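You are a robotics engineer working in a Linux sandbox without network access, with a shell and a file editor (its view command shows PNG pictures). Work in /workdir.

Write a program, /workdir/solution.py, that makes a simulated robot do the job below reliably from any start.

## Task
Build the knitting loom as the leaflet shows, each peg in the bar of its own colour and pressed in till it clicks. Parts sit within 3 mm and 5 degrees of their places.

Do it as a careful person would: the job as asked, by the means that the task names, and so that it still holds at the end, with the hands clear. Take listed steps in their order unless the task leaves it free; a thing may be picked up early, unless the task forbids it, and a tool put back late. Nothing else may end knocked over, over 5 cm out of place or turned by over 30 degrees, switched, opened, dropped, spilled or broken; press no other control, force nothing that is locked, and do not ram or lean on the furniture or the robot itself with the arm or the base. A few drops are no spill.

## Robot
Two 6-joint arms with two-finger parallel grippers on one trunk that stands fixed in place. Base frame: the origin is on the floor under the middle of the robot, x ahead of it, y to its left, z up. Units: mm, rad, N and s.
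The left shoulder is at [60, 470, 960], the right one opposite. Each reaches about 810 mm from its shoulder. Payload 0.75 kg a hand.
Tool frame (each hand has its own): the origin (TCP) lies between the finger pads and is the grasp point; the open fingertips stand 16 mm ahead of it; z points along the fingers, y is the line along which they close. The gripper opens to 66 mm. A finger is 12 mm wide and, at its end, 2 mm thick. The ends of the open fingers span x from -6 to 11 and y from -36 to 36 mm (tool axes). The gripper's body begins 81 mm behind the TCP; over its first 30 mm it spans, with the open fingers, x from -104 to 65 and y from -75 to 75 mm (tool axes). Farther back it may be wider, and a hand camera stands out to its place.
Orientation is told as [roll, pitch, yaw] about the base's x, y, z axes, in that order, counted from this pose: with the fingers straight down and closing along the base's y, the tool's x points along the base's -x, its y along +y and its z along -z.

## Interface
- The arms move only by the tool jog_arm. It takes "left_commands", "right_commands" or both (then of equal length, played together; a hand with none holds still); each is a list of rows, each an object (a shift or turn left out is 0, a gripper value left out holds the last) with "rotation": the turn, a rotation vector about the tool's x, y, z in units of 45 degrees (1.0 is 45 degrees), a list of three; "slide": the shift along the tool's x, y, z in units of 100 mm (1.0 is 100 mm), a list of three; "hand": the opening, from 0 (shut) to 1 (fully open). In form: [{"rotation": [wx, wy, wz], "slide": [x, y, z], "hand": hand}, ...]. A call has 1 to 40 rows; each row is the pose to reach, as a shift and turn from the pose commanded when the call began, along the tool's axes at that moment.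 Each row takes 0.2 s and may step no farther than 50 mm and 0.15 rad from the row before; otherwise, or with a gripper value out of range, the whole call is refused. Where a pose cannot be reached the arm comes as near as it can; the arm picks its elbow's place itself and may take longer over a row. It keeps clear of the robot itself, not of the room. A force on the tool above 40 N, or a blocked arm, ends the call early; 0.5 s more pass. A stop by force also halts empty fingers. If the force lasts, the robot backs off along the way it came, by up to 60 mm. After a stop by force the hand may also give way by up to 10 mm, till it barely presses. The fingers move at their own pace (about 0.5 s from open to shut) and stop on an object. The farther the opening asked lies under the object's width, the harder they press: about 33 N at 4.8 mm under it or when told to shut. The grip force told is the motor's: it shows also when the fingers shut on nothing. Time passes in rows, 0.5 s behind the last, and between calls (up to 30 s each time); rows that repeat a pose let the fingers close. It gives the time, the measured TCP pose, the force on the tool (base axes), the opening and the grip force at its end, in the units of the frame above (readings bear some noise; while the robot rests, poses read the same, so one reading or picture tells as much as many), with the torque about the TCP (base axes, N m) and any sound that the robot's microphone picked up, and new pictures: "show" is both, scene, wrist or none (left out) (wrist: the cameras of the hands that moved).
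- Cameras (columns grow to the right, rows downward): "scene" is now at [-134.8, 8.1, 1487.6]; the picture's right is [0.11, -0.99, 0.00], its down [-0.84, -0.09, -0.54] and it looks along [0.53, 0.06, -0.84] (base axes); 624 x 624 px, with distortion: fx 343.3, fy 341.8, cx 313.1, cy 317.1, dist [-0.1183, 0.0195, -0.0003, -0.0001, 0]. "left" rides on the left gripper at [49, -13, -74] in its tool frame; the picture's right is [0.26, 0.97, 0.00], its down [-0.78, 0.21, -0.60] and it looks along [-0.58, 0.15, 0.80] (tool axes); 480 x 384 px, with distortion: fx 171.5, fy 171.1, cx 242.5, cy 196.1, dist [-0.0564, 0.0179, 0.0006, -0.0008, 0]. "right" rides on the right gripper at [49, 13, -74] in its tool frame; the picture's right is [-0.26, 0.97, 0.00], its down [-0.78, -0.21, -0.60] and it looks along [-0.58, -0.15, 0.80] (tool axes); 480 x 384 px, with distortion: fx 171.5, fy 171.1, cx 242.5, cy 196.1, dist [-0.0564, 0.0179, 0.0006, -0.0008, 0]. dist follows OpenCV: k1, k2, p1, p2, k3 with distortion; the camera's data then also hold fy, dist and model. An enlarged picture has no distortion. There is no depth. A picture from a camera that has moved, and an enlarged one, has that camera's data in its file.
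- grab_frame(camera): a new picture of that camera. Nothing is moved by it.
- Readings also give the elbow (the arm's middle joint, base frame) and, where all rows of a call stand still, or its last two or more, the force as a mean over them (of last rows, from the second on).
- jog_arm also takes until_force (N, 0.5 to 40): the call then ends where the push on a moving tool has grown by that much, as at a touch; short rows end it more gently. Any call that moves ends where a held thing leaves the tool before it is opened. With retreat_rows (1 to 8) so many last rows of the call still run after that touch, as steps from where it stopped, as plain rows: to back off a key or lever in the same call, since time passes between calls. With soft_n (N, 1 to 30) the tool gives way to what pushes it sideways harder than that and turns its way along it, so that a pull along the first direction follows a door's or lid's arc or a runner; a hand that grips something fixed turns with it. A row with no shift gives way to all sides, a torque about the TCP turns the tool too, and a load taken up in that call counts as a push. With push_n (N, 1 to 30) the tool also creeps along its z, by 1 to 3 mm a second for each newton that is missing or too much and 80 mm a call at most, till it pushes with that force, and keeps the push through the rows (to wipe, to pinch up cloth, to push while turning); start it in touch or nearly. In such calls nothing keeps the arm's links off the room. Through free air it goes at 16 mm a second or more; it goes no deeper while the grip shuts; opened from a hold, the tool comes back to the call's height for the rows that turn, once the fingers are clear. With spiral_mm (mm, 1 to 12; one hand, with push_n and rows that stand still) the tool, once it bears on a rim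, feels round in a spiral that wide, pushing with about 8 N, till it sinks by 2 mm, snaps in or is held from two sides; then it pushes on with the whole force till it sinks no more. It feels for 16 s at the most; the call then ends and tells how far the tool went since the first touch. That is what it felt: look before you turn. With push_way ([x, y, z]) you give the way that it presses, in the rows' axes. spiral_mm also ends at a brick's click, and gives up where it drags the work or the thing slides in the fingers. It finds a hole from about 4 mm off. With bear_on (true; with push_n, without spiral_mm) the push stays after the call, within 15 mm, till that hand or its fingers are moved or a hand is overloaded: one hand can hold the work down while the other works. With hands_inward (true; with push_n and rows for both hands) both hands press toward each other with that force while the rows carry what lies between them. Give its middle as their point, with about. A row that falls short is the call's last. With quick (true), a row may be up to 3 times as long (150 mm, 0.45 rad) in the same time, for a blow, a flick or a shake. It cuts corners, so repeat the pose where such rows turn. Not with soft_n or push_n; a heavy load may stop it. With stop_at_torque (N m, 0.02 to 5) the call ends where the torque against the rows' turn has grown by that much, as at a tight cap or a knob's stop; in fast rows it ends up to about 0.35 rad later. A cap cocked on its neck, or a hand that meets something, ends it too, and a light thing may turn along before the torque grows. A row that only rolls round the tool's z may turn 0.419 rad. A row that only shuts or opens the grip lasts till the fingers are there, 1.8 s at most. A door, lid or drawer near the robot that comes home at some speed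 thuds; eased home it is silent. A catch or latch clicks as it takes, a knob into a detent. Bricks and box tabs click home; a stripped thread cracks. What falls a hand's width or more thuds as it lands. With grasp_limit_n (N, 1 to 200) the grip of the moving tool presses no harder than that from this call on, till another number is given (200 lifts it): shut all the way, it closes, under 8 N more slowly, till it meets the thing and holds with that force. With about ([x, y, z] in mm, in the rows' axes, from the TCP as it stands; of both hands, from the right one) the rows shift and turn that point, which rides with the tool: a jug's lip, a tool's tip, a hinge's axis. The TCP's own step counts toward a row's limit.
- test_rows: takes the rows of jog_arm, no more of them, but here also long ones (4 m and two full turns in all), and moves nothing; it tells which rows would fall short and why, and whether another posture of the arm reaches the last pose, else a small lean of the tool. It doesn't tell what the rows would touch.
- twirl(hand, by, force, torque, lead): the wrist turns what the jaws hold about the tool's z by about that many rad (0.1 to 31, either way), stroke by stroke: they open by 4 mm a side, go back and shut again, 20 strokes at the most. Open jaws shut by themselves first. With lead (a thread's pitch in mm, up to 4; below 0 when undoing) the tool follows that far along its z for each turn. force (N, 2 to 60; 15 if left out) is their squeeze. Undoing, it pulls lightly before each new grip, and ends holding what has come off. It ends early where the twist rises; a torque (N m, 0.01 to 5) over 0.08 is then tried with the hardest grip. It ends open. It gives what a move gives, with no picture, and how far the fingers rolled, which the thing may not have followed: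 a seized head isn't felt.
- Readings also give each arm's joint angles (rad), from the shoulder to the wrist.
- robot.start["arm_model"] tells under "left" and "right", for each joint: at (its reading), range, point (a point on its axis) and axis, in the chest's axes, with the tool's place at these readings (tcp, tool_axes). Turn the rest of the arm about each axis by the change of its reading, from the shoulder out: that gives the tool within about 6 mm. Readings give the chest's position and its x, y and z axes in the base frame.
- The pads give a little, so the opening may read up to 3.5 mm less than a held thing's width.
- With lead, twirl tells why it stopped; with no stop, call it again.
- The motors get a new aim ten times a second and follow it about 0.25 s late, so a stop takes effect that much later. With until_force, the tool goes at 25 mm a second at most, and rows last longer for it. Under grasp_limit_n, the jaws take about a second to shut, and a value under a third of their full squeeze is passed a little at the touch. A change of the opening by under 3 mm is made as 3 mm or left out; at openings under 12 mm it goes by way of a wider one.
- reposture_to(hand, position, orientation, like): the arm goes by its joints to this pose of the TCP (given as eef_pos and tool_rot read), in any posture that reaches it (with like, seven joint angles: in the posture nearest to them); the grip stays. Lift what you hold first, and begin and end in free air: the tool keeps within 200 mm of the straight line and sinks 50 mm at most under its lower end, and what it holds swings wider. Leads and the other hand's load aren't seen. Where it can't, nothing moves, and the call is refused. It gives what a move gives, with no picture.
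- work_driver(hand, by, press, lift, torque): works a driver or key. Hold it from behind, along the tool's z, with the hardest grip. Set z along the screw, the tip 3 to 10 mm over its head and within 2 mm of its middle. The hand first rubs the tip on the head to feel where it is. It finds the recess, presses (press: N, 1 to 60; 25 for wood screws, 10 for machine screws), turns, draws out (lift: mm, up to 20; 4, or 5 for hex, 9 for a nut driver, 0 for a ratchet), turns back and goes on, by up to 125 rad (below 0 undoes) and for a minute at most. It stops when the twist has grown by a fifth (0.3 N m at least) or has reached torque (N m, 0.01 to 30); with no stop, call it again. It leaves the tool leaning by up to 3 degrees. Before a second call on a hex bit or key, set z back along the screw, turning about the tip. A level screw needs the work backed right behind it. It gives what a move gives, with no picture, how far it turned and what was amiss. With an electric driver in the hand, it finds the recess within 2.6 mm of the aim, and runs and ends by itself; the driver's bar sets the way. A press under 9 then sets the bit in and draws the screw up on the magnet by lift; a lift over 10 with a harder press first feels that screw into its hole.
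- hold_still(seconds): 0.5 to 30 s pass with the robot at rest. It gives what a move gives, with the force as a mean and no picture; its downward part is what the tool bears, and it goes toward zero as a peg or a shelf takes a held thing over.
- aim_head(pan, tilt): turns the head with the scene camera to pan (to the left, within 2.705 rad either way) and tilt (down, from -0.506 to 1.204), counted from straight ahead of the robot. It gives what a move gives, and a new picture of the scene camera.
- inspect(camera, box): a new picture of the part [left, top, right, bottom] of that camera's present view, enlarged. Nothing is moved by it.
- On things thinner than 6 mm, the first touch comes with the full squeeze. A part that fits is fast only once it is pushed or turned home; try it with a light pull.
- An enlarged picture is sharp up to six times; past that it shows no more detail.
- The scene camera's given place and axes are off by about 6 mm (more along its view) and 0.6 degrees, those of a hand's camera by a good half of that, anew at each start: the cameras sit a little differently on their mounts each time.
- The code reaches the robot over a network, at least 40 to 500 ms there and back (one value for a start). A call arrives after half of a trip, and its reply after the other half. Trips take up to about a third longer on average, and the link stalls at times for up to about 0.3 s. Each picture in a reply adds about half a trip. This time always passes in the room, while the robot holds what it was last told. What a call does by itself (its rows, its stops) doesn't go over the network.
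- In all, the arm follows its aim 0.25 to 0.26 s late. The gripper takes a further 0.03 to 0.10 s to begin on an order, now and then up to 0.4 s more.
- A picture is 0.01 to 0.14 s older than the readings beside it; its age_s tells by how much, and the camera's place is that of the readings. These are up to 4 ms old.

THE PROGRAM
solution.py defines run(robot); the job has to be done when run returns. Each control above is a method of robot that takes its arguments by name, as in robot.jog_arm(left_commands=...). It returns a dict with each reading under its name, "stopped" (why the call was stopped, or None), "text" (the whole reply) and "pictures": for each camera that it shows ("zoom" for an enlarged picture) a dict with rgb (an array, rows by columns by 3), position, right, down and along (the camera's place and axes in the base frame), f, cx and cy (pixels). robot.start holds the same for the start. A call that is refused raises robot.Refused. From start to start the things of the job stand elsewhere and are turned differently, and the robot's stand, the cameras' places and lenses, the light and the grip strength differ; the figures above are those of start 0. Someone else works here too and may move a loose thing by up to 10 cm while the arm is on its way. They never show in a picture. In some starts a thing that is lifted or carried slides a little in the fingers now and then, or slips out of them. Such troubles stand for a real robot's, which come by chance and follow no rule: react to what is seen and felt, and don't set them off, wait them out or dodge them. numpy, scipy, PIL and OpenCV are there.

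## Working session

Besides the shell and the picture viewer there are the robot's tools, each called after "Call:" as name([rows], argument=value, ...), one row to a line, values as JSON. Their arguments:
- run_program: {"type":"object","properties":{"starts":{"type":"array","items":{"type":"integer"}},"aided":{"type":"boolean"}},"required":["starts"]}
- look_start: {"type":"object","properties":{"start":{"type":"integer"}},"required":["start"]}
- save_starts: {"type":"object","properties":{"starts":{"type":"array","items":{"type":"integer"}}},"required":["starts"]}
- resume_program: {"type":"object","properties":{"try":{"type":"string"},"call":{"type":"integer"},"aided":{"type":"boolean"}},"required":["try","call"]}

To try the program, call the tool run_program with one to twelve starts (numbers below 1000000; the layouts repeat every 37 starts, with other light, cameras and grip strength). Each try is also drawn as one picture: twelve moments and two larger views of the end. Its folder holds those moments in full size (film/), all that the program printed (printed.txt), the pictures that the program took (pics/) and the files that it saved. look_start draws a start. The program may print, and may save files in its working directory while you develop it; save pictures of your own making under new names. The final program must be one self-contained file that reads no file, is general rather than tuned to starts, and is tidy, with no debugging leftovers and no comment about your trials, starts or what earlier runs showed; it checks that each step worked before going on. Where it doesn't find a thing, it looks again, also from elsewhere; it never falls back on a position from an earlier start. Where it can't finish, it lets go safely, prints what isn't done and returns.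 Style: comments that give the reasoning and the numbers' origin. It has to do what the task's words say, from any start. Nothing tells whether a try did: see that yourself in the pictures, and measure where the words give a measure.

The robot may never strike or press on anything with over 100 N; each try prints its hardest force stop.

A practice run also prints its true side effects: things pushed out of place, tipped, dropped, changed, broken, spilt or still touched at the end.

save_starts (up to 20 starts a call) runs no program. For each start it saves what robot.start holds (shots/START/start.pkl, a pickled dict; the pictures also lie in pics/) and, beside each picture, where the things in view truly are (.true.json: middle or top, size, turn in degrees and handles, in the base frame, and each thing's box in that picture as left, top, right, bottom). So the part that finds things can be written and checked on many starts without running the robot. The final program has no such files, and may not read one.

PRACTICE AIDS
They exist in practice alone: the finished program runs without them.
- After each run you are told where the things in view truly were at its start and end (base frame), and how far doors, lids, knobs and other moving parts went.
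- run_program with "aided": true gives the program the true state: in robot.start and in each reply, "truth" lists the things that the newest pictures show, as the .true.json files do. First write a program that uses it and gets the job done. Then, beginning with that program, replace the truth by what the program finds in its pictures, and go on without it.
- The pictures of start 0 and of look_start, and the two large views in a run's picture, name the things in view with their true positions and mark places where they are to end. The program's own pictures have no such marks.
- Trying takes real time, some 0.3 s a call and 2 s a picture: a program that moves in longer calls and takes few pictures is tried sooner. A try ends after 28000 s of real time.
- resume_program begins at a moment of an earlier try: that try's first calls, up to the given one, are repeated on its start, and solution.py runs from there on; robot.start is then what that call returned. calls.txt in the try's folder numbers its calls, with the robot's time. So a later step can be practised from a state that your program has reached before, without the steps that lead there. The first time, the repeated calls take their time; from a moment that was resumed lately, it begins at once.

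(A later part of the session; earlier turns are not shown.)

```bash
cd /workdir; wc -l src/*.py; cat build.sh; cat summ.sh; cat sl.sh; cat drops.py
```

```text
   97 src/a_geom.py
  229 src/b_shapes.py
  274 src/c_vision.py
  240 src/d_hand.py
  286 src/e_bench.py
  253 src/f_plan.py
  446 src/g_build.py
 1825 total
# usage: build.sh [dev files...]  -> solution.py
cd /workdir; cat src/[a-z]_*.py "$@" > solution.py; cat src/[a-z]_*.py > prog.py
# one line per start: bar moves and counts
for d in /workdir/runs/$1*; do echo "${d##*_}: $(grep -o '^pick_bar c[0-9]* t[0-9]* [a-z]*\|PRINT Looking\|choose_aside\|choose_bar_grasp r\|False strain' $d/log.txt | sed 's/pick_bar c[0-9]* t[0-9]* //; s/PRINT Looking/!/; s/choose_aside/>/; s/choose_bar_grasp r/(R)/; s/False strain/~/' | tr '\n' ' ' | sed 's/ >/>/g; s/ (R/(R/g; s/ ~/~/g') | pink $(grep 'check_bars \[1[],]' $d/log.txt | awk '{v=$(NF-2); if (v<8 && (v-p>.15||p-v>.15)) printf "%.1f ", v; p=v}')| NO $(grep -c '^ v.* NO ' $d/log.txt) $(tail -1 $d/log.txt)"; done
# short log: sl.sh run [from-regex]
cut -c1-${W:-170} /workdir/runs/$1*/log.txt | sed -n "/${2:-.}/,\$p" | grep -v '^  File\|^    [a-z~ ]*[(~^]'
_mo=Builder.move_over; CNT={'peg':0,'bar':0}; DROPS={}
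def move_over(self,hand,goal,focus,opening=None):
    if not DROPS:
        DROPS['rng']=r=np.random.default_rng(int(abs(sum(SPY[0].start['left_eef_pos']))*10)+SEED)
        DROPS['bar']=[r.integers(1,7)] if r.random()<BARP else []; DROPS['peg']=[r.integers(1,7),r.integers(9,15)][:NPEG]; L('DROPS',DROPS['bar'],DROPS['peg'])
    if hand.held:
        kind='peg' if hand.held in self.bench.pegs else 'bar'; CNT[kind]+=1
        if CNT[kind] in DROPS[kind] and hand.located:
            f=float(np.clip(DROPS['rng'].uniform(-.1,1.1),0,1)); start,end=hand.pose,shift(45*UP)@goal
            safe=self.bench.height_over(start[:3,3],end[:3,3],90)+(45 if kind=='peg' else 25)+12
            mid=nudged(start,difference(end,start)*f)
            hand.travel(*[shift(max(safe-T[2,3],0)*UP)@T for T in(start,mid)]); L('DROP',hand.held.name,'f %.2f'%f,hand.pose[:3,3],'c',SPY[0].n)
            hand.set_opening(hand.opening+8); hand.set_opening(0)
    return _mo(self,hand,goal,focus,opening)
Builder.move_over=move_over
SEED,BARP,NPEG=0,.5,2
```

```bash
cd /workdir; cat src/g_build.py
```

```text
# ---------------------------------------------------------------- the job

GAP_ERROR = 1.1     # checked by the head, pink comes to lie that much nearer teal than the hand aims


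def around(point, reach, low, high):
    """Corners of a box for an enlarged picture."""
    return point + np.array(list(product((-reach, reach), (-reach, reach), (low, high))))


def notch_offset(bar, other):
    """How far the notches of two crossing bars are apart, along the one or the other."""
    offsets = apply(inverse(bar.T) @ other.T, NOTCHES)[:, None] - NOTCHES
    return abs(offsets[..., :2]).max(2).min()


def squared(grip):
    """The pads centre a peg and turn it square to themselves. Its x is put ahead, as in LYING."""
    axis, across = unit(grip[:3, 2] * (1, 0, 1)), np.array([0, -np.copysign(1, grip[0, 2]), 0])
    tip = apply(grip, 35 * UP) * (1, 0, 1) - 35 * axis
    return from_axes([np.cross(across, axis), across, axis], tip)


class Builder:
    def __init__(self, robot):
        self.bench, self.head = Bench(), Head(robot)
        self.hands = self.bench.hands = [Hand(robot, side) for side in ("left", "right")]
        self.troubles = Trouble, robot.Refused
        self.site, self.busy, self.pink_tries = None, None, 0
        self.joined = []                        # the colours of the bars that are in place
        self.clicked = set()                    # the holes that are done

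    def holder(self):
        return next((hand for hand in self.hands if hand.held), None)

    # ------------------------------------------------------------ moving

    def park(self, hand):
        """High and to the side: out of the head camera's view and of the other arm's way."""
        rest = pose(FINGERS_DOWN, (230, np.sign(hand.arm.shoulder[1]) * 330, 1130))
        if np.linalg.norm(hand.pose[:3, 3] - rest[:3, 3]) > 60:
            hand.travel(shift(max(900 - hand.pose[2, 3], 0) * UP) @ hand.pose, rest)
        if hand.held:
            hand.held.T = hand.pose @ hand.grip

    def get_clear(self, hand):
        """From wherever a step ended. Fingers that have shut on nothing have lost their load."""
        if hand.order == 0:
            hand.set_opening(0)
            if hand.held and hand.opening < 4:
                print(f"The {hand.held.name} has slipped out of the fingers.")
                hand.held.T, hand.held.perched, hand.held = OUT_OF_SIGHT, True, None
            if not hand.held:
                hand.set_opening(min(hand.opening + 12, FULL_OPENING))
        if hand.pose[2, 3] < TABLE + 70:
            hand.rise(45)
        self.park(hand)

    def calibrate(self, hand):
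        """The black fingertips show only against something light, so several places are tried."""
        side = np.sign(hand.arm.shoulder[1])
        for x, y, yaw in ((230, 330, 0), (330, 180, -0.5), (400, 120, 0), (330, 150, -1.0)):
            hand.travel(pose(tool_turn(side * yaw, 0), (x, side * y, 1130)), opening=FULL_OPENING)
            if hand.find_fingers():
                return self.park(hand)
        raise Trouble("cannot see the fingertips")

    def move_over(self, hand, goal, focus, opening=None):
        """To 45 mm above the goal, low but clear of all that stands on the way, and looks."""
        if self.busy not in (hand, None):
            self.park(self.busy)
        self.busy = hand
        if not hand.located:
            hand.travel(shift(120 * UP) @ goal, opening=opening)
            self.bench.locate(hand)
        start, end = hand.pose, shift(45 * UP) @ goal
        hanging = 45 if hand.held in self.bench.pegs else 25
        safe = self.bench.height_over(start[:3, 3], end[:3, 3], 90) + hanging + 12
        hand.travel(*[shift(max(safe - T[2, 3], 0) * UP) @ T for T in (start, end)], opening=opening)
        hand.come_down_to(end)
        self.bench.observe(hand, focus)
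        hand.learn_lag(1.0)

    def miss(self, hand, goal):
        """(sideways, height, angle) by which the hand, or what it holds, is off its goal."""
        points = [PAD]
        if hand.held:
            points = apply(hand.grip, [(0, 0, 0)] if hand.held in self.bench.pegs else NOTCHES)
        off = apply(hand.pose, points) - apply(goal, points)
        return (np.hypot(*off.T[:2]).max(), off[:, 2].max(),
                np.linalg.norm(difference(hand.pose, goal)[3:]))

    def settle(self, hand, goal, height, tolerance, look):
        """Comes down to a height over goal() and looks, till the hand stands plumb over it."""
        for attempt in range(10):
            hand.come_down_to(shift(height * UP) @ goal())
            look()
            hand.learn_lag(0.5)
            sideways, above, angle = self.miss(hand, goal())
            allowed = tolerance * (1 + 0.12 * attempt)
            if sideways < allowed and abs(above - height) < 2 + allowed and angle < 0.03 + allowed / 100:
                return above
        raise Trouble("the hand does not settle")

    def take(self, hand, part, goal, opening):
        """Comes down round a part till the tool is at goal(), and shuts the fingers on it."""
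        planned, is_peg = part.T, part in self.bench.pegs

        def look():
            if is_peg:
                self.bench.observe(hand, [part], around(part.middle, 30, -10, 31))
            else:
                self.bench.observe(hand, [part], look=CLOSE_LOOK)
            still_there()

        def still_there():
            """A grasp that was chosen for another place is void."""
            change = difference(part.T, planned)
            if np.linalg.norm(change[:3]) > 12 or abs(change[5]) > 0.2 and not part.host:
                raise Trouble(f"the {part.name} has been moved")
        self.move_over(hand, goal(), [part.root if is_peg else part], opening)
        still_there()
        # The fingertips hover just over the part's top.
        hand.lower(self.settle(hand, goal, *((26, 1.2) if is_peg else (22, 2.0)), look))
        look()
        above = self.miss(hand, goal())[1]
        if above > 7:
            raise Trouble(f"the fingers do not get down round the {part.name}")
        if above > 1.5 and is_peg and not part.host:
            hand.lower(above)       # the middle of a lying peg is only 6 mm high
            look()
        hand.set_opening(0)
        if not (6 < hand.opening < 14 if is_peg else 15 < hand.opening < 34):
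            raise Trouble(f"no grip on the {part.name}")
        hand.held, hand.grip, part.host, part.perched = part, inverse(hand.pose) @ part.T, None, False
        hand.taken_at = hand.pose, hand.error, hand.lag.copy()
        if is_peg:
            hand.grip = squared(hand.grip)

    def let_go(self, hand, opening, T, host=None):
        hand.held.T, hand.held.host, hand.held = T, host, None
        hand.set_opening(opening)
        hand.rise(45)

    def lay(self, hand, place, guides=()):
        """Lays the held part at place(), which is reckoned from the guides: none, teal for
        pink, or both of them for a cross bar."""
        part, crossing = hand.held, len(guides) > 1
        goal = lambda: place() @ inverse(hand.grip)
        # The fingers hide all but the guide that lies under the camera.
        eye = (goal() @ hand.camera)[:3, 3]
        focus = sorted(guides, key=lambda guide: np.linalg.norm(guide.middle - eye))[:1]

        def look():
            points = np.vstack([apply(bar.T, FOOTPRINT) for bar in [part] + focus])
            before_fingers = points[apply(inverse(hand.pose), points)[:, 0] > 0]
            self.bench.observe(hand, focus, before_fingers if guides else None)
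        # The way down, as (height, miss allowed). Crossing bars may clash at their corners
        # below 18 mm; at 9 the notches engage, and their chamfers take up 1.5 mm. The last
        # stage stops short of the table, as a blocked arm pushes outward.
        stages = ((12.5, 1.0), (5, 1.0), (0.3, 2.5)) if crossing else ((0.8, 0.9 if guides else 4.0),)
        self.move_over(hand, goal(), focus)
        blocked = 0
        for attempt in range(7):
            above = self.settle(hand, goal, 22 if crossing else 6, 0.8 if guides else 2.5, look)
            for stage, (height, allowed) in enumerate(stages):
                hand.lower(above - height, (goal() - hand.pose)[:2, 3] * (stage == 0))
                look()
                sideways, above, _ = self.miss(hand, goal())
                if crossing:
                    sideways = max(notch_offset(part, guide) for guide in (focus if stage else guides))
                if above > height + 2.5 or sideways > allowed * (1 + 0.1 * attempt):
                    break
            else:
                return self.let_go(hand, BAR_OPENING, place())
            hand.rise(20 if crossing else 6)
            blocked += stage > 0
            if blocked > 1:
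                break
        raise Trouble(f"the {part.name} does not go into its place")

    # ------------------------------------------------------------ looking round

    def survey(self):
        """With the arms out of the way, the head camera finds where everything is, and so
        how far the job has come."""
        bench, head = self.bench, self.head
        for hand in self.hands:
            self.get_clear(hand)
        pinned = any(peg.host in bench.bars.values() for peg in bench.pegs)
        if not pinned:
            for bar in bench.bars.values():
                bar.host = None         # till a peg pins them, each may have moved by itself
        for pan in (0.1, -0.1, 0.3):
            head.aim(pan)
            view = head.look([(x, y, TABLE) for x in (230, 720) for y in (-170, 330)])
            if (bench.table is not None or bench.discover(view)) and bench.review(head, view):
                break
        else:
            raise Trouble("cannot find all the parts")
        if bench.table is None:
            bench.map_table(view)
        if self.site is None or bench.rack.distance(apply(self.site, LOOM_FOOTPRINT)).min() < 8:
            self.site = choose_site(bench)
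        if self.joined:
            bench.match(head, head.look(around(self.frame()[:3, 3], 70, 0, 50)), [], CLOSE_LOOK)
        if not pinned:
            self.check_bars()
        self.check_pegs()

    def check_bars(self):
        """The notches of a cross bar find pink up to 2.2 mm off its place. Less is asked at
        its first tries and after a trouble; two cross bars in their notches prove it right."""
        crossed = [colour for colour in (YELLOW, PURPLE) if self.off_place(colour) < 2.2]
        allowed = 1.3 if self.bench.doubt else 2.2 if crossed else min(0.9 + 0.3 * self.pink_tries, 2.2)
        self.joined = [TEAL] if crossed or self.off_place(TEAL) < 8 else []
        if self.joined and (self.off_place(PINK) < allowed or len(crossed) == 2):
            self.joined += [PINK] + crossed
        for colour in self.joined[1:]:
            self.bench.bars[colour].host = self.bench.bars[TEAL]

    def check_pegs(self):
        """A peg that has not clicked stands 4 mm higher than one that is home."""
        for hole, peg in self.placed().items():
            proud = peg.T[2, 3] - self.seat(hole)[2]
            if shows(peg) and proud < 1.5:
                self.clicked.add(hole)
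            elif shows(peg) and proud > 3.0:
                self.clicked.discard(hole)

    # ------------------------------------------------------------ the bars

    def frame(self):
        """The loom's pose: teal sets it, whichever way round that bar lies."""
        teal = self.bench.bars[TEAL].T
        return (teal if teal[:3, 0] @ self.site[:3, 0] > 0 else teal @ HALF_TURN) @ inverse(PLACES[TEAL])

    def place_of(self, colour):
        """The cross bars go where the notches really are."""
        place = (self.site if colour == TEAL else self.frame()) @ PLACES[colour]
        if colour in (TEAL, PINK):
            return place
        ends = [min(apply(self.bench.bars[under].T, NOTCHES),
                    key=lambda notch: np.linalg.norm(notch - place[:3, 3])) for under in (PINK, TEAL)]
        return flat(*np.mean(ends, 0)[:2], heading(ends[1] - ends[0]))

    def off_place(self, colour):
        """Lengthwise counts half: that only skews the square, within the notches' play."""
        if self.bench.bars[colour].perched:
            return np.inf
        here = apply(inverse(self.place_of(colour)) @ self.bench.bars[colour].T, NOTCHES)
        return min(np.linalg.norm((ends - NOTCHES) * (0.5, 1, 1), axis=1).max()
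                   for ends in (here, here[::-1]))

    def pick_bar(self, bar, place):
        """Gives the hand, and whether its grip is square enough for laying the bar exactly."""
        hand, grasp, square = choose_bar_grasp(self.bench, bar, place)
        self.take(hand, bar, lambda: bar.T @ grasp, BAR_OPENING if square else FULL_OPENING)
        hand.rise(35)
        # The pads centre the bar and turn it square to themselves, or part of the way.
        across = hand.grip[:3, 1] * np.sign(hand.grip[1, 1])
        askew = unit(np.cross(across, (0, 1, 0))) * np.arccos(min(across[1], 1))
        centred = shift(across * (across @ (PAD - hand.grip[:3, 3]))) @ hand.grip
        self.bench.seek_held(hand, hand.look(), [about_pads(turn(askew * share)) @ centred
                                                 for share in (1, 0.7, 0.4, 0)])
        return hand, square

    def add_bar(self, colour):
        """One move towards having this bar in its place."""
        bars, hand, square = self.bench.bars, self.holder(), True
        bar, footprint = bars[colour], apply(self.place_of(colour), FOOTPRINT)
        in_the_way = [other for other in bars.values() if other is not bar
                      and other.colour not in self.joined and other.distance(footprint).min() < 12]
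        if not hand:
            # A bar that has fallen onto others has to go first.
            first = ([bar] + in_the_way + [other for other in bars.values() if other.perched])[-1]
            hand, square = self.pick_bar(first, self.place_of(colour) if first is bar else None)
        if hand.held is bar and square and not in_the_way:
            self.pink_tries += colour == PINK
            aim = shift(0, -GAP_ERROR * (colour == PINK), 0)
            place, guides = lambda: self.place_of(colour) @ aim, self.joined[:2]
        else:
            aside = choose_aside(self.bench, hand, self.site)
            place, guides = lambda: aside, []
        flip = bar_landing(self.bench, hand, hand.held, inverse(hand.grip), place())[1]
        self.lay(hand, lambda: place() @ flip, [bars[guide] for guide in guides])

    # ------------------------------------------------------------ the pegs

    def seat(self, hole):
        """Where the tip of a peg is when it is home in this hole."""
        tips = (self.bench.bars[hole[1]].T @ SOCKETS)[:, :3, 3]
        return tips[np.linalg.norm(tips - apply(self.frame(), (*hole[2:], 0)), axis=1).argmin()]

    def placed(self):
        """The pegs that stand in a hole of their colour, by their holes."""
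        return {hole: peg for peg in self.bench.pegs if peg.host in self.bench.bars.values()
                for panel in PEG_PANELS for hole in panel
                if hole[0] == peg.colour and np.linalg.norm(peg.T[:3, 3] - self.seat(hole)) < 15}

    def grip_peg(self, pegs, hole):
        """Takes hold of the handiest of these standing pegs; gives the hand."""
        hand, peg, (yaw, tilt) = choose_peg(self.bench, pegs, self.seat(hole), self.busy)
        self.take(hand, peg, lambda: peg_grasp(peg.T[:3, 3], yaw, tilt), PEG_OPENING)
        return hand

    def pick_peg(self, hole):
        """A fallen peg waits till the rack is emptier, unless it lies on or in the loom."""
        pegs = [peg for peg in self.bench.pegs
                if peg.colour == hole[0] and peg not in self.placed().values()]
        standing = [peg for peg in pegs if peg.host]
        fallen = [peg for peg in pegs if not peg.host and (
            not standing or np.linalg.norm(peg.middle - self.frame()[:3, 3]) < 75)]
        if fallen:
            hand, grasp, opening = choose_pinch(self.bench, fallen[0], self.seat(hole))
            self.take(hand, fallen[0], lambda: fallen[0].T @ grasp, opening)
        else:
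            hand = self.grip_peg(standing, hole)
        hand.rise(50)
        self.bench.observe(hand, [], around(apply(hand.pose @ hand.grip, PegShape.centre), 20, -25, 25))
        return hand

    def insert(self, hand, root, seat):
        """Brings the held peg's pin into the hole of the loom or the rack at seat(). Gives the
        command with which it would be home, and what was heard."""
        peg = hand.held
        yaw = choose_approach(self.bench, hand, hand.grip, seat(), peg)[1]
        if yaw is None:
            raise Trouble("the hole is out of reach")
        goal = lambda: over_hole(hand.grip, seat(), yaw)
        close = lambda: around(seat(), 28, 5, 50)
        look = lambda: self.bench.observe(hand, [root], close())
        self.move_over(hand, shift(PIN * UP) @ goal(), [root])
        self.settle(hand, goal, PIN + 18, 4.0, look)
        for _ in range(5):
            above = self.settle(hand, goal, PIN + 5, 0.7, look)
            home = shift(-above * UP) @ hand.command
            heard = hand.lower(above - 5)
            self.bench.match(hand, hand.look(close()), [root], CLOSE_LOOK)
            if self.miss(hand, goal())[1] < PIN - 2:
                return home, heard
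            hand.rise(15)
        raise Trouble(f"the {peg.name} does not find its hole")

    def press_peg(self, hand, hole, home, heard=""):
        """The pin resists over its last 4 mm and clicks at 12 to 15 N."""
        peg = hand.held
        for force in (16, 23, 30):
            if "snap" not in heard:
                heard += hand.press(home, force, self.seat(hole))
        if "snap" in heard:
            self.clicked.add(hole)
        hand.send([home] * 3, speed=10.0, may_stop=True)
        self.let_go(hand, PEG_RELEASE, shift(self.seat(hole)), self.bench.bars[hole[1]])
        if hole not in self.clicked:
            raise Trouble(f"the {peg.name} did not click")

    def add_peg(self, holes):
        """One move towards filling these holes; True if a peg went in. The far holes come
        first, so that no peg stands between the camera and a hole."""
        bench, hand = self.bench, self.holder()
        holes = [hole for hole in holes if not hand or hole[0] == hand.held.colour] or holes
        hole = max(holes, key=lambda hole: np.linalg.norm(self.seat(hole) - self.hands[1].arm.shoulder))
        if not hand and hole in self.placed():
            hand = self.grip_peg([self.placed()[hole]], hole)
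            self.press_peg(hand, hole, shift(-4 * UP) @ hand.command)
            return True
        hand, cost, slot = hand or self.pick_peg(hole), 0.0, None
        if not 0.25 < tilt_of(hand.grip) < 0.8:
            cost, slot = choose_socket(bench, hand, hand.grip, self.seat(hole), hand.held)
        if cost > 16:
            aside = choose_peg_aside(bench, hand, self.seat(hole))
            self.lay(hand, lambda: aside)
        elif slot is not None:
            home = self.insert(hand, bench.rack, lambda: (bench.rack.T @ slot)[:3, 3])[0]
            hand.send([shift(UP) @ home], speed=3.0)
            self.let_go(hand, PEG_RELEASE, bench.rack.T @ slot, bench.rack)
        else:
            self.press_peg(hand, hole, *self.insert(hand, bench.bars[TEAL], lambda: self.seat(hole)))
        return hole in self.clicked

    # ------------------------------------------------------------ step by step

    def bars_left(self):
        return [colour for colour in PLACES if colour not in self.joined]

    def holes_left(self, panels=PEG_PANELS):
        return [hole for panel in panels for hole in panel if hole not in self.clicked]

    def step(self):
        """Does the next thing that the leaflet asks for. True if the head is to check it:
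        a peg is heard to click, but a bar is not, and the finished loom gets a last look."""
        if self.bars_left():
            self.add_bar(self.bars_left()[0])
            return True
        holes = next(filter(None, (self.holes_left([panel]) for panel in PEG_PANELS)))
        return not self.add_peg(holes) or not self.holes_left()

    def work(self, check=True):
        """Sixteen steps build the loom; the rest are for clearing the site and for troubles.
        Eight troubles in a row mean that trying again is of no use."""
        in_a_row = 0
        for _ in range(50):
            try:
                for hand in self.hands:
                    if not hand.calibrated:
                        self.calibrate(hand)
                if check:
                    self.survey()
                    if not self.bars_left() and not self.holes_left():
                        return True
                check, self.bench.doubt, in_a_row = self.step(), 0.0, 0
            except self.troubles as trouble:
                print(f"Looking again: {trouble}.")
                check, self.bench.doubt, in_a_row = True, 2.0, in_a_row + 1
                for hand in self.hands:
                    hand.located = False
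                if in_a_row == 8:
                    break
        return False

    def give_up(self):
        """Puts what is still held back where it was taken, clears the hands and tells what is left."""
        for hand in self.hands:
            try:
                self.get_clear(hand)
                if hand.held:
                    goal, hand.error, hand.lag = hand.taken_at
                    hand.travel(shift(120 * UP) @ goal)
                    hand.come_down_to(shift(22 * UP) @ goal)
                    hand.lower(21)
                    self.let_go(hand, hand.opening + 10, goal @ hand.grip)
                    self.get_clear(hand)
            except self.troubles as trouble:
                print(f"The {hand.side} hand is not clear: {trouble}.")
        print("Not done:", ", ".join([f"the {NAMES[colour]} bar" for colour in self.bars_left()]
                                     + [f"a {NAMES[hole[0]]} peg" for hole in self.holes_left()])
              or "the last check")


def run(robot):
    builder = Builder(robot)
    if builder.work():
        print("The loom is built: four bars joined and twelve pegs clicked in.")
    else:
        builder.give_up()
```

```bash
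cd /workdir; cat src/a_geom.py src/b_shapes.py
```

```text
"""Builds the knitting loom: four notched bars joined to a square, then twelve pegs.

The arms are soft and their readings are off by millimetres and degrees, so nothing is
done blind: the outlines of the known shapes are fitted to the hand camera's pictures,
which gives the held part and its goal in one frame, and the hand is corrected until
they agree. Lengths are in mm, angles in rad, poses are 4 x 4 matrices.
"""
from copy import copy
from itertools import product

import cv2
import numpy as np

# ---------------------------------------------------------------- geometry

TABLE = 740.0                       # height of the table top
UP = np.array([0.0, 0.0, 1.0])
FINGERS_DOWN = np.diag([-1.0, 1.0, -1.0])   # the tool's axes at roll = pitch = yaw = 0


def turn(vector):
    """Rotation matrix of a rotation vector."""
    return cv2.Rodrigues(np.asarray(vector, float))[0]


def turn_vector(R):
    """Rotation vector of a rotation matrix (exact for the smallest turns too)."""
    sine = np.array([R[2, 1] - R[1, 2], R[0, 2] - R[2, 0], R[1, 0] - R[0, 1]]) / 2
    size, cosine = np.linalg.norm(sine), (np.trace(R[:3, :3]) - 1) / 2
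    if cosine < -0.9:
        return cv2.Rodrigues(np.ascontiguousarray(R[:3, :3]))[0].ravel()
    return sine * np.arctan2(size, cosine) / max(size, 1e-12)


def pose(R=np.eye(3), p=(0, 0, 0)):
    T = np.eye(4)
    T[:3, :3], T[:3, 3] = R, p
    return T


def shift(*p):
    return pose(p=np.ravel(p))


def flat(x, y, yaw):
    """Pose of a thing that lies on the table."""
    return pose(turn(UP * yaw), (x, y, TABLE))


HALF_TURN = pose(turn(UP * np.pi))


def inverse(T):
    return np.linalg.inv(T)


def apply(T, points):
    return np.asarray(points, float) @ T[:3, :3].T + T[:3, 3]


def nudged(T, change):
    """T shifted by change[:3] and turned about its own origin by change[3:] (base axes)."""
    return pose(turn(change[3:]) @ T[:3, :3], T[:3, 3] + change[:3])


def difference(A, B):
    """The change that nudges B onto A."""
    return np.r_[A[:3, 3] - B[:3, 3], turn_vector(A[:3, :3] @ B[:3, :3].T)]


def unit(v):
    return v / np.maximum(np.linalg.norm(v, axis=-1, keepdims=True), 1e-12)


def dot(a, b):
    return (a * b).sum(-1)


def heading(v):
    return np.arctan2(v[1], v[0])


def wrap(angle, period=2 * np.pi):
    return (angle + period / 2) % period - period / 2


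def from_axes(axes, position):
    """Pose from three axes that were rounded, squared up again."""
    u, _, vt = np.linalg.svd(np.array(axes, float).T)
    return pose(u @ vt, position)


def tool_turn(yaw, tilt):
    """Fingers pointing down, then swung out towards yaw by tilt; the camera hangs low."""
    return turn(UP * yaw) @ turn([0, -tilt, 0]) @ FINGERS_DOWN


# ---------------------------------------------------------------- shapes
# Sizes were measured in enlarged hand-camera pictures. Each shape tells which lines of
# sight it blocks, and lists points of its outline as seen from an eye: rows of
# [point, tangent, outward direction, is the rim of a hole].

TEAL, PINK, YELLOW, PURPLE, WOOD, DARK, UNKNOWN = range(1, 8)
NAMES = {TEAL: "teal", PINK: "pink", YELLOW: "yellow", PURPLE: "purple"}
BAR_LENGTH, BAR_WIDTH, BAR_HEIGHT = 132.0, 20.0, 18.0
HOLES = (-45.0, -15.0, 15.0, 45.0)  # along a bar; the outer two lie in the notches
SPAN = 90.0                         # between the notches, and so between parallel bars
RACK_LENGTH, RACK_WIDTH, RACK_HEIGHT = 214.0, 68.0, 20.0
PIN, PEG_LENGTH = 14.0, 47.4        # a peg's origin is the tip of its pin
SLOTS = [shift(36.0 * (i - 2.5), y, RACK_HEIGHT - PIN) for y in (19.0, -19.0) for i in range(6)]
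SOCKETS = [shift(x, 0, BAR_HEIGHT - PIN) for x in HOLES]    # a peg's pose, home in a bar
LYING = pose(turn([0, 1.55, 0]), (-PEG_LENGTH / 2, 0, 5.6))     # and on collar and head, along x
PAD = np.array([3.0, 0.0, 9.0])     # the middle of the fingertips' pads, in the tool's frame


def passes_through(normals, limits, eye, points):
    """Which lines from the eye to the points cross the solid normals @ p <= limits."""
    rate, room = (points - eye) @ normals.T, limits - normals @ eye
    at = room / np.where(abs(rate) < 1e-9, 1e-9, rate)
    enter = np.where(rate <= -1e-9, at, 0).max(1)
    leave = np.where(rate > -1e-9, at, 1).min(1)
    return np.maximum(enter, 0) < np.minimum(leave, 1)


def signed_distance(beyond):
    """From how far a point lies beyond a solid's faces in each direction; below 0 inside."""
    return np.linalg.norm(np.maximum(beyond, 0), axis=-1) + np.minimum(beyond.max(-1), 0)


class Prism:
    """A side profile (x, z), drawn out across y, with holes from above."""

    def __init__(self, colour, profile, width, blocks, holes=(), spacing=1.5):
        self.colour, half = colour, width / 2
        self.blocks = [(np.array([x0, -half, z0]), np.array([x1, half, z1]))
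                       for x0, x1, z0, z1 in blocks]
        corners = np.array([(x, 0, z) for x, z in profile], float)
        following = np.roll(corners, -1, 0)
        self.centre = (corners.min(0) + corners.max(0)) / 2
        self.radius = np.hypot(np.linalg.norm(corners - self.centre, axis=1).max(), half)
        across = np.array([0.0, 1.0, 0.0])
        normals = np.cross(across, unit(following - corners))
        normals *= np.sign(np.cross(following, corners)[:, 1].sum())    # point them outward
        creases = []                # start, end and the normals of the two faces
        for i, (a, b) in enumerate(zip(corners, following)):
            creases += [(a + s * half * across, b + s * half * across, normals[i], s * across)
                        for s in (-1, 1)]
            if dot(normals[i - 1], b - a) < 0:
                creases.append((a - half * across, a + half * across, normals[i - 1], normals[i]))
        rows = []
        for a, b, first, second in creases:
            count = int(max(1, np.linalg.norm(b - a) // spacing))
            rows += [np.r_[a + (b - a) * (j + 0.5) / count, unit(b - a), first, second]
                     for j in range(count)]
        self.creases = np.array(rows)
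        ring = [np.array([np.cos(a), np.sin(a), 0]) for a in np.arange(20) * np.pi / 10]
        self.rims = np.array([np.r_[hole + 4.15 * u, np.cross(UP, u), -u, 1]
                              for hole in holes for u in ring]).reshape(-1, 10)

    def blocks_sight(self, eye, points):
        faces = np.r_[np.eye(3), -np.eye(3)]
        return np.any([passes_through(faces, np.r_[high, -low] - 0.15, eye, points)
                       for low, high in self.blocks], 0)

    def outline(self, eye):
        point, tangent, first, second = np.split(self.creases, 4, 1)
        facing = np.array([dot(unit(eye - point), normal) for normal in (first, second)])
        # A face seen at under 4 degrees mirrors the table, and its far edge is lost.
        edge = (facing.min(0) <= 0) & (facing.max(0) > 0.07)
        return np.r_[np.c_[point, tangent, first + second, 0 * point[:, 0]][edge], self.rims]

    def distance(self, points):
        return np.min([signed_distance(np.maximum(low - points, points - high))
                       for low, high in self.blocks], 0)


def bar_shape(colour):
    """Teal and pink lie with their notches up, yellow and purple with them down."""
    end, top, floor, half, chamfer = BAR_LENGTH / 2, BAR_HEIGHT, BAR_HEIGHT / 2, 10.5, 1.0
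    profile = [(-end, 0), (end, 0), (end, top)]
    for x in (SPAN / 2, -SPAN / 2):
        profile += [(x + half + chamfer, top), (x + half, top - chamfer), (x + half, floor),
                    (x - half, floor), (x - half, top - chamfer), (x - half - chamfer, top)]
    profile.append((-end, top))
    inner, outer = SPAN / 2 - half - chamfer / 2, SPAN / 2 + half + chamfer / 2
    blocks = [(-end, end, 0, floor), (-end, -outer, 0, top), (-inner, inner, 0, top),
              (outer, end, 0, top)]
    holes = [np.array([x, 0, top]) for x in HOLES]
    if colour in (YELLOW, PURPLE):
        profile = [(x, top - z) for x, z in profile]
        blocks = [(x0, x1, top - z1, top - z0) for x0, x1, z0, z1 in blocks]
    else:
        holes[0][2] = holes[3][2] = floor
    return Prism(colour, profile, BAR_WIDTH, blocks, holes)


def rack_shape():
    end, top = RACK_LENGTH / 2, RACK_HEIGHT
    return Prism(WOOD, [(-end, 0), (end, 0), (end, top), (-end, top)], RACK_WIDTH,
                 [(-end, end, 0, top)], [apply(slot, PIN * UP) for slot in SLOTS], 3.0)


class PegShape:
    """Pin, collar, shaft and head, as (height, radius) turned about z."""
    PROFILE = np.array([(0, 2.4), (1.6, 3.7), (PIN, 3.7), (PIN, 5.9), (16.6, 5.9), (17.5, 4.9),
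                        (40, 4.9), (42.2, 6.5), (45, 6.5), (PEG_LENGTH, 4.1)])
    colour, centre, radius = UNKNOWN, UP * PEG_LENGTH / 2, PEG_LENGTH / 2 + 1

    def __init__(self):
        cones = np.c_[self.PROFILE[:-1], self.PROFILE[1:]]
        self.cones = cones[cones[:, 2] > cones[:, 0]]

    def blocks_sight(self, eye, points):
        z0, r0, z1, r1 = self.cones.T
        ray, slope = points - eye, (r1 - r0) / (z1 - z0)
        rise = np.where(abs(ray[:, 2:]) < 1e-9, 1e-9, ray[:, 2:])
        ends = (z0 + 0.02 - eye[2]) / rise, (z1 - 0.02 - eye[2]) / rise
        low, high = np.maximum(np.minimum(*ends), 0), np.minimum(np.maximum(*ends), 1)
        # Along a ray, distance from the axis squared less radius squared is a parabola.
        start, growth = r0 - 0.1 + slope * (eye[2] - z0), slope * rise
        a = dot(ray[:, :2], ray[:, :2])[:, None] - growth ** 2
        b = (ray[:, :2] @ eye[:2])[:, None] - start * growth
        c = eye[:2] @ eye[:2] - start ** 2
        vertex = np.clip(-b / np.where(abs(a) < 1e-9, 1e-9, a), low, high)
        least = np.min([a * t * t + 2 * b * t + c for t in (low, high, vertex)], 0)
        return ((low < high) & (least < 0)).any(1)

    def outline(self, eye):
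        angles = np.arange(36) * np.pi / 18
        out = np.c_[np.cos(angles), np.sin(angles), 0 * angles]
        steps = unit(np.diff(np.r_[[(0, 0)], self.PROFILE, [(PEG_LENGTH, 0)]], axis=0))
        normals = out * steps[:, :1, None] - UP * steps[:, 1:, None]
        point = out * self.PROFILE[:, 1:, None] + UP * self.PROFILE[:, :1, None]
        edge = (dot(eye - point, normals[:-1]) > 0) != (dot(eye - point, normals[1:]) > 0)
        rows = [np.concatenate([point, np.broadcast_to(np.cross(UP, out), point.shape),
                                normals[:-1] + normals[1:]], 2)[edge]]
        for z0, r0, z1, r1 in self.cones:
            grazing = (r0 + (r1 - r0) / (z1 - z0) * (eye[2] - z0)) / max(np.hypot(*eye[:2]), 1e-6)
            if abs(grazing) < 1:
                count = int(np.ceil((z1 - z0) / 0.8))
                t = (np.arange(count)[:, None] + 0.5) / count
                for angle in heading(eye) + np.arccos(grazing) * np.array([-1, 1]):
                    u = np.array([np.cos(angle), np.sin(angle), 0])
                    line = u * (r1 - r0) + UP * (z1 - z0)
                    rows.append(np.c_[u * r0 + UP * z0 + line * t, 0 * t + unit(line), 0 * t + u])
        rows = np.vstack(rows)
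        return np.c_[rows, np.zeros(len(rows))]

    def distance(self, points):
        """Signed, to a cylinder as wide as the head."""
        return signed_distance(np.stack([np.hypot(points[..., 0], points[..., 1]) - 6.5,
                                         abs(points[..., 2] - PEG_LENGTH / 2) - PEG_LENGTH / 2], -1))


class FingerShape:
    """The two wedge-shaped fingers in the tool's frame, at a given opening."""
    colour, centre, radius = DARK, np.zeros(3), 150.0
    TIP, BACK, FRONT, THICK = 16.0, -1.8, 7.6, 3.4      # the tip's z, its x from-to, its y
    BACK_SLOPE, FRONT_SLOPE, INNER_SLOPE, OUTER_SLOPE = 0.37, 0.21, 0.11, 0.41

    def __init__(self, opening):
        self.half = opening / 2

    def section(self, s):
        """x from-to and outer y of a finger, s behind its tip."""
        return (self.BACK - self.BACK_SLOPE * s, self.FRONT + self.FRONT_SLOPE * s,
                self.half + self.THICK + self.OUTER_SLOPE * s)

    def blocks_sight(self, eye, points):
        wedge = np.array([(0, 0, 1), (0, -1, 0), (-1, 0, self.BACK_SLOPE),
                          (1, 0, self.FRONT_SLOPE), (0, 1, self.OUTER_SLOPE)])
        back, front, outer = self.section(self.TIP)
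        root = np.r_[np.eye(3), -np.eye(3)]     # the bulge where a finger is mounted
        solids = ((wedge, np.array([self.TIP, -self.half, -back, front, outer]) - 0.2),
                  (root, np.array([29, self.half + 31, -43, 35, -self.half - 3, 90])))
        return np.any([passes_through(faces * (1, s, 1), limits, eye, points)
                       for faces, limits in solids for s in (-1, 1)], 0)

    def surface(self):
        """Points on the fingers, the camera and the gripper's body, to test for room."""
        points = []
        for s in np.arange(0, 81, 4):
            back, front, outer = self.section(s)
            inner = self.half + self.INNER_SLOPE * s
            points += [(x, sign * y, self.TIP - s) for x in np.linspace(back, front, 4)
                       for y in np.linspace(inner, outer, 4) for sign in (-1, 1)]
        points += [(x, y, -81) for x in np.linspace(-104, 65, 15) for y in np.linspace(-75, 75, 13)]
        return np.array(points + [(x, y, -70) for x in (40, 50, 60) for y in range(-30, 31, 10)])

    def outline(self, eye):
        (back, front, outer), (back2, front2, outer2) = self.section(0), self.section(20)
        inner, z = self.half, self.TIP
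        lines = np.array([
            [(back, inner, z), (front, inner, z), (0, -1, 1)],
            [(back, inner, z), (back2, inner + 20 * self.INNER_SLOPE, z - 20), (0, -1, 0)],
            [(front, outer, z), (front2, outer2, z - 20), (1, 0, 1)]])
        return np.array([np.r_[a + (b - a) * t, unit(b - a), out, 0]
                         for a, b, out in np.r_[lines, lines * (1, -1, 1)]
                         for t in np.linspace(0.12, 0.88, 12)])


class Part:
    """A shape at a pose, and the part that it stands in or is joined to."""

    def __init__(self, shape, T, host=None):
        self.shape, self.colour, self.T, self.host = shape, shape and shape.colour, T, host
        self.perched = False                    # has it fallen onto something else?
        self.tally = np.zeros((2, 2, 2))        # of the last fit; see support()

    @property
    def root(self):
        return self.host.root if self.host else self

    @property
    def middle(self):
        return apply(self.T, self.shape.centre)

    @property
    def name(self):
        kind = "peg" if isinstance(self.shape, PegShape) else "bar"
        return f"{NAMES[self.colour]} {kind}" if self.colour in NAMES else "rack"

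    def distance(self, points):
        return self.shape.distance(apply(inverse(self.T), points))
```

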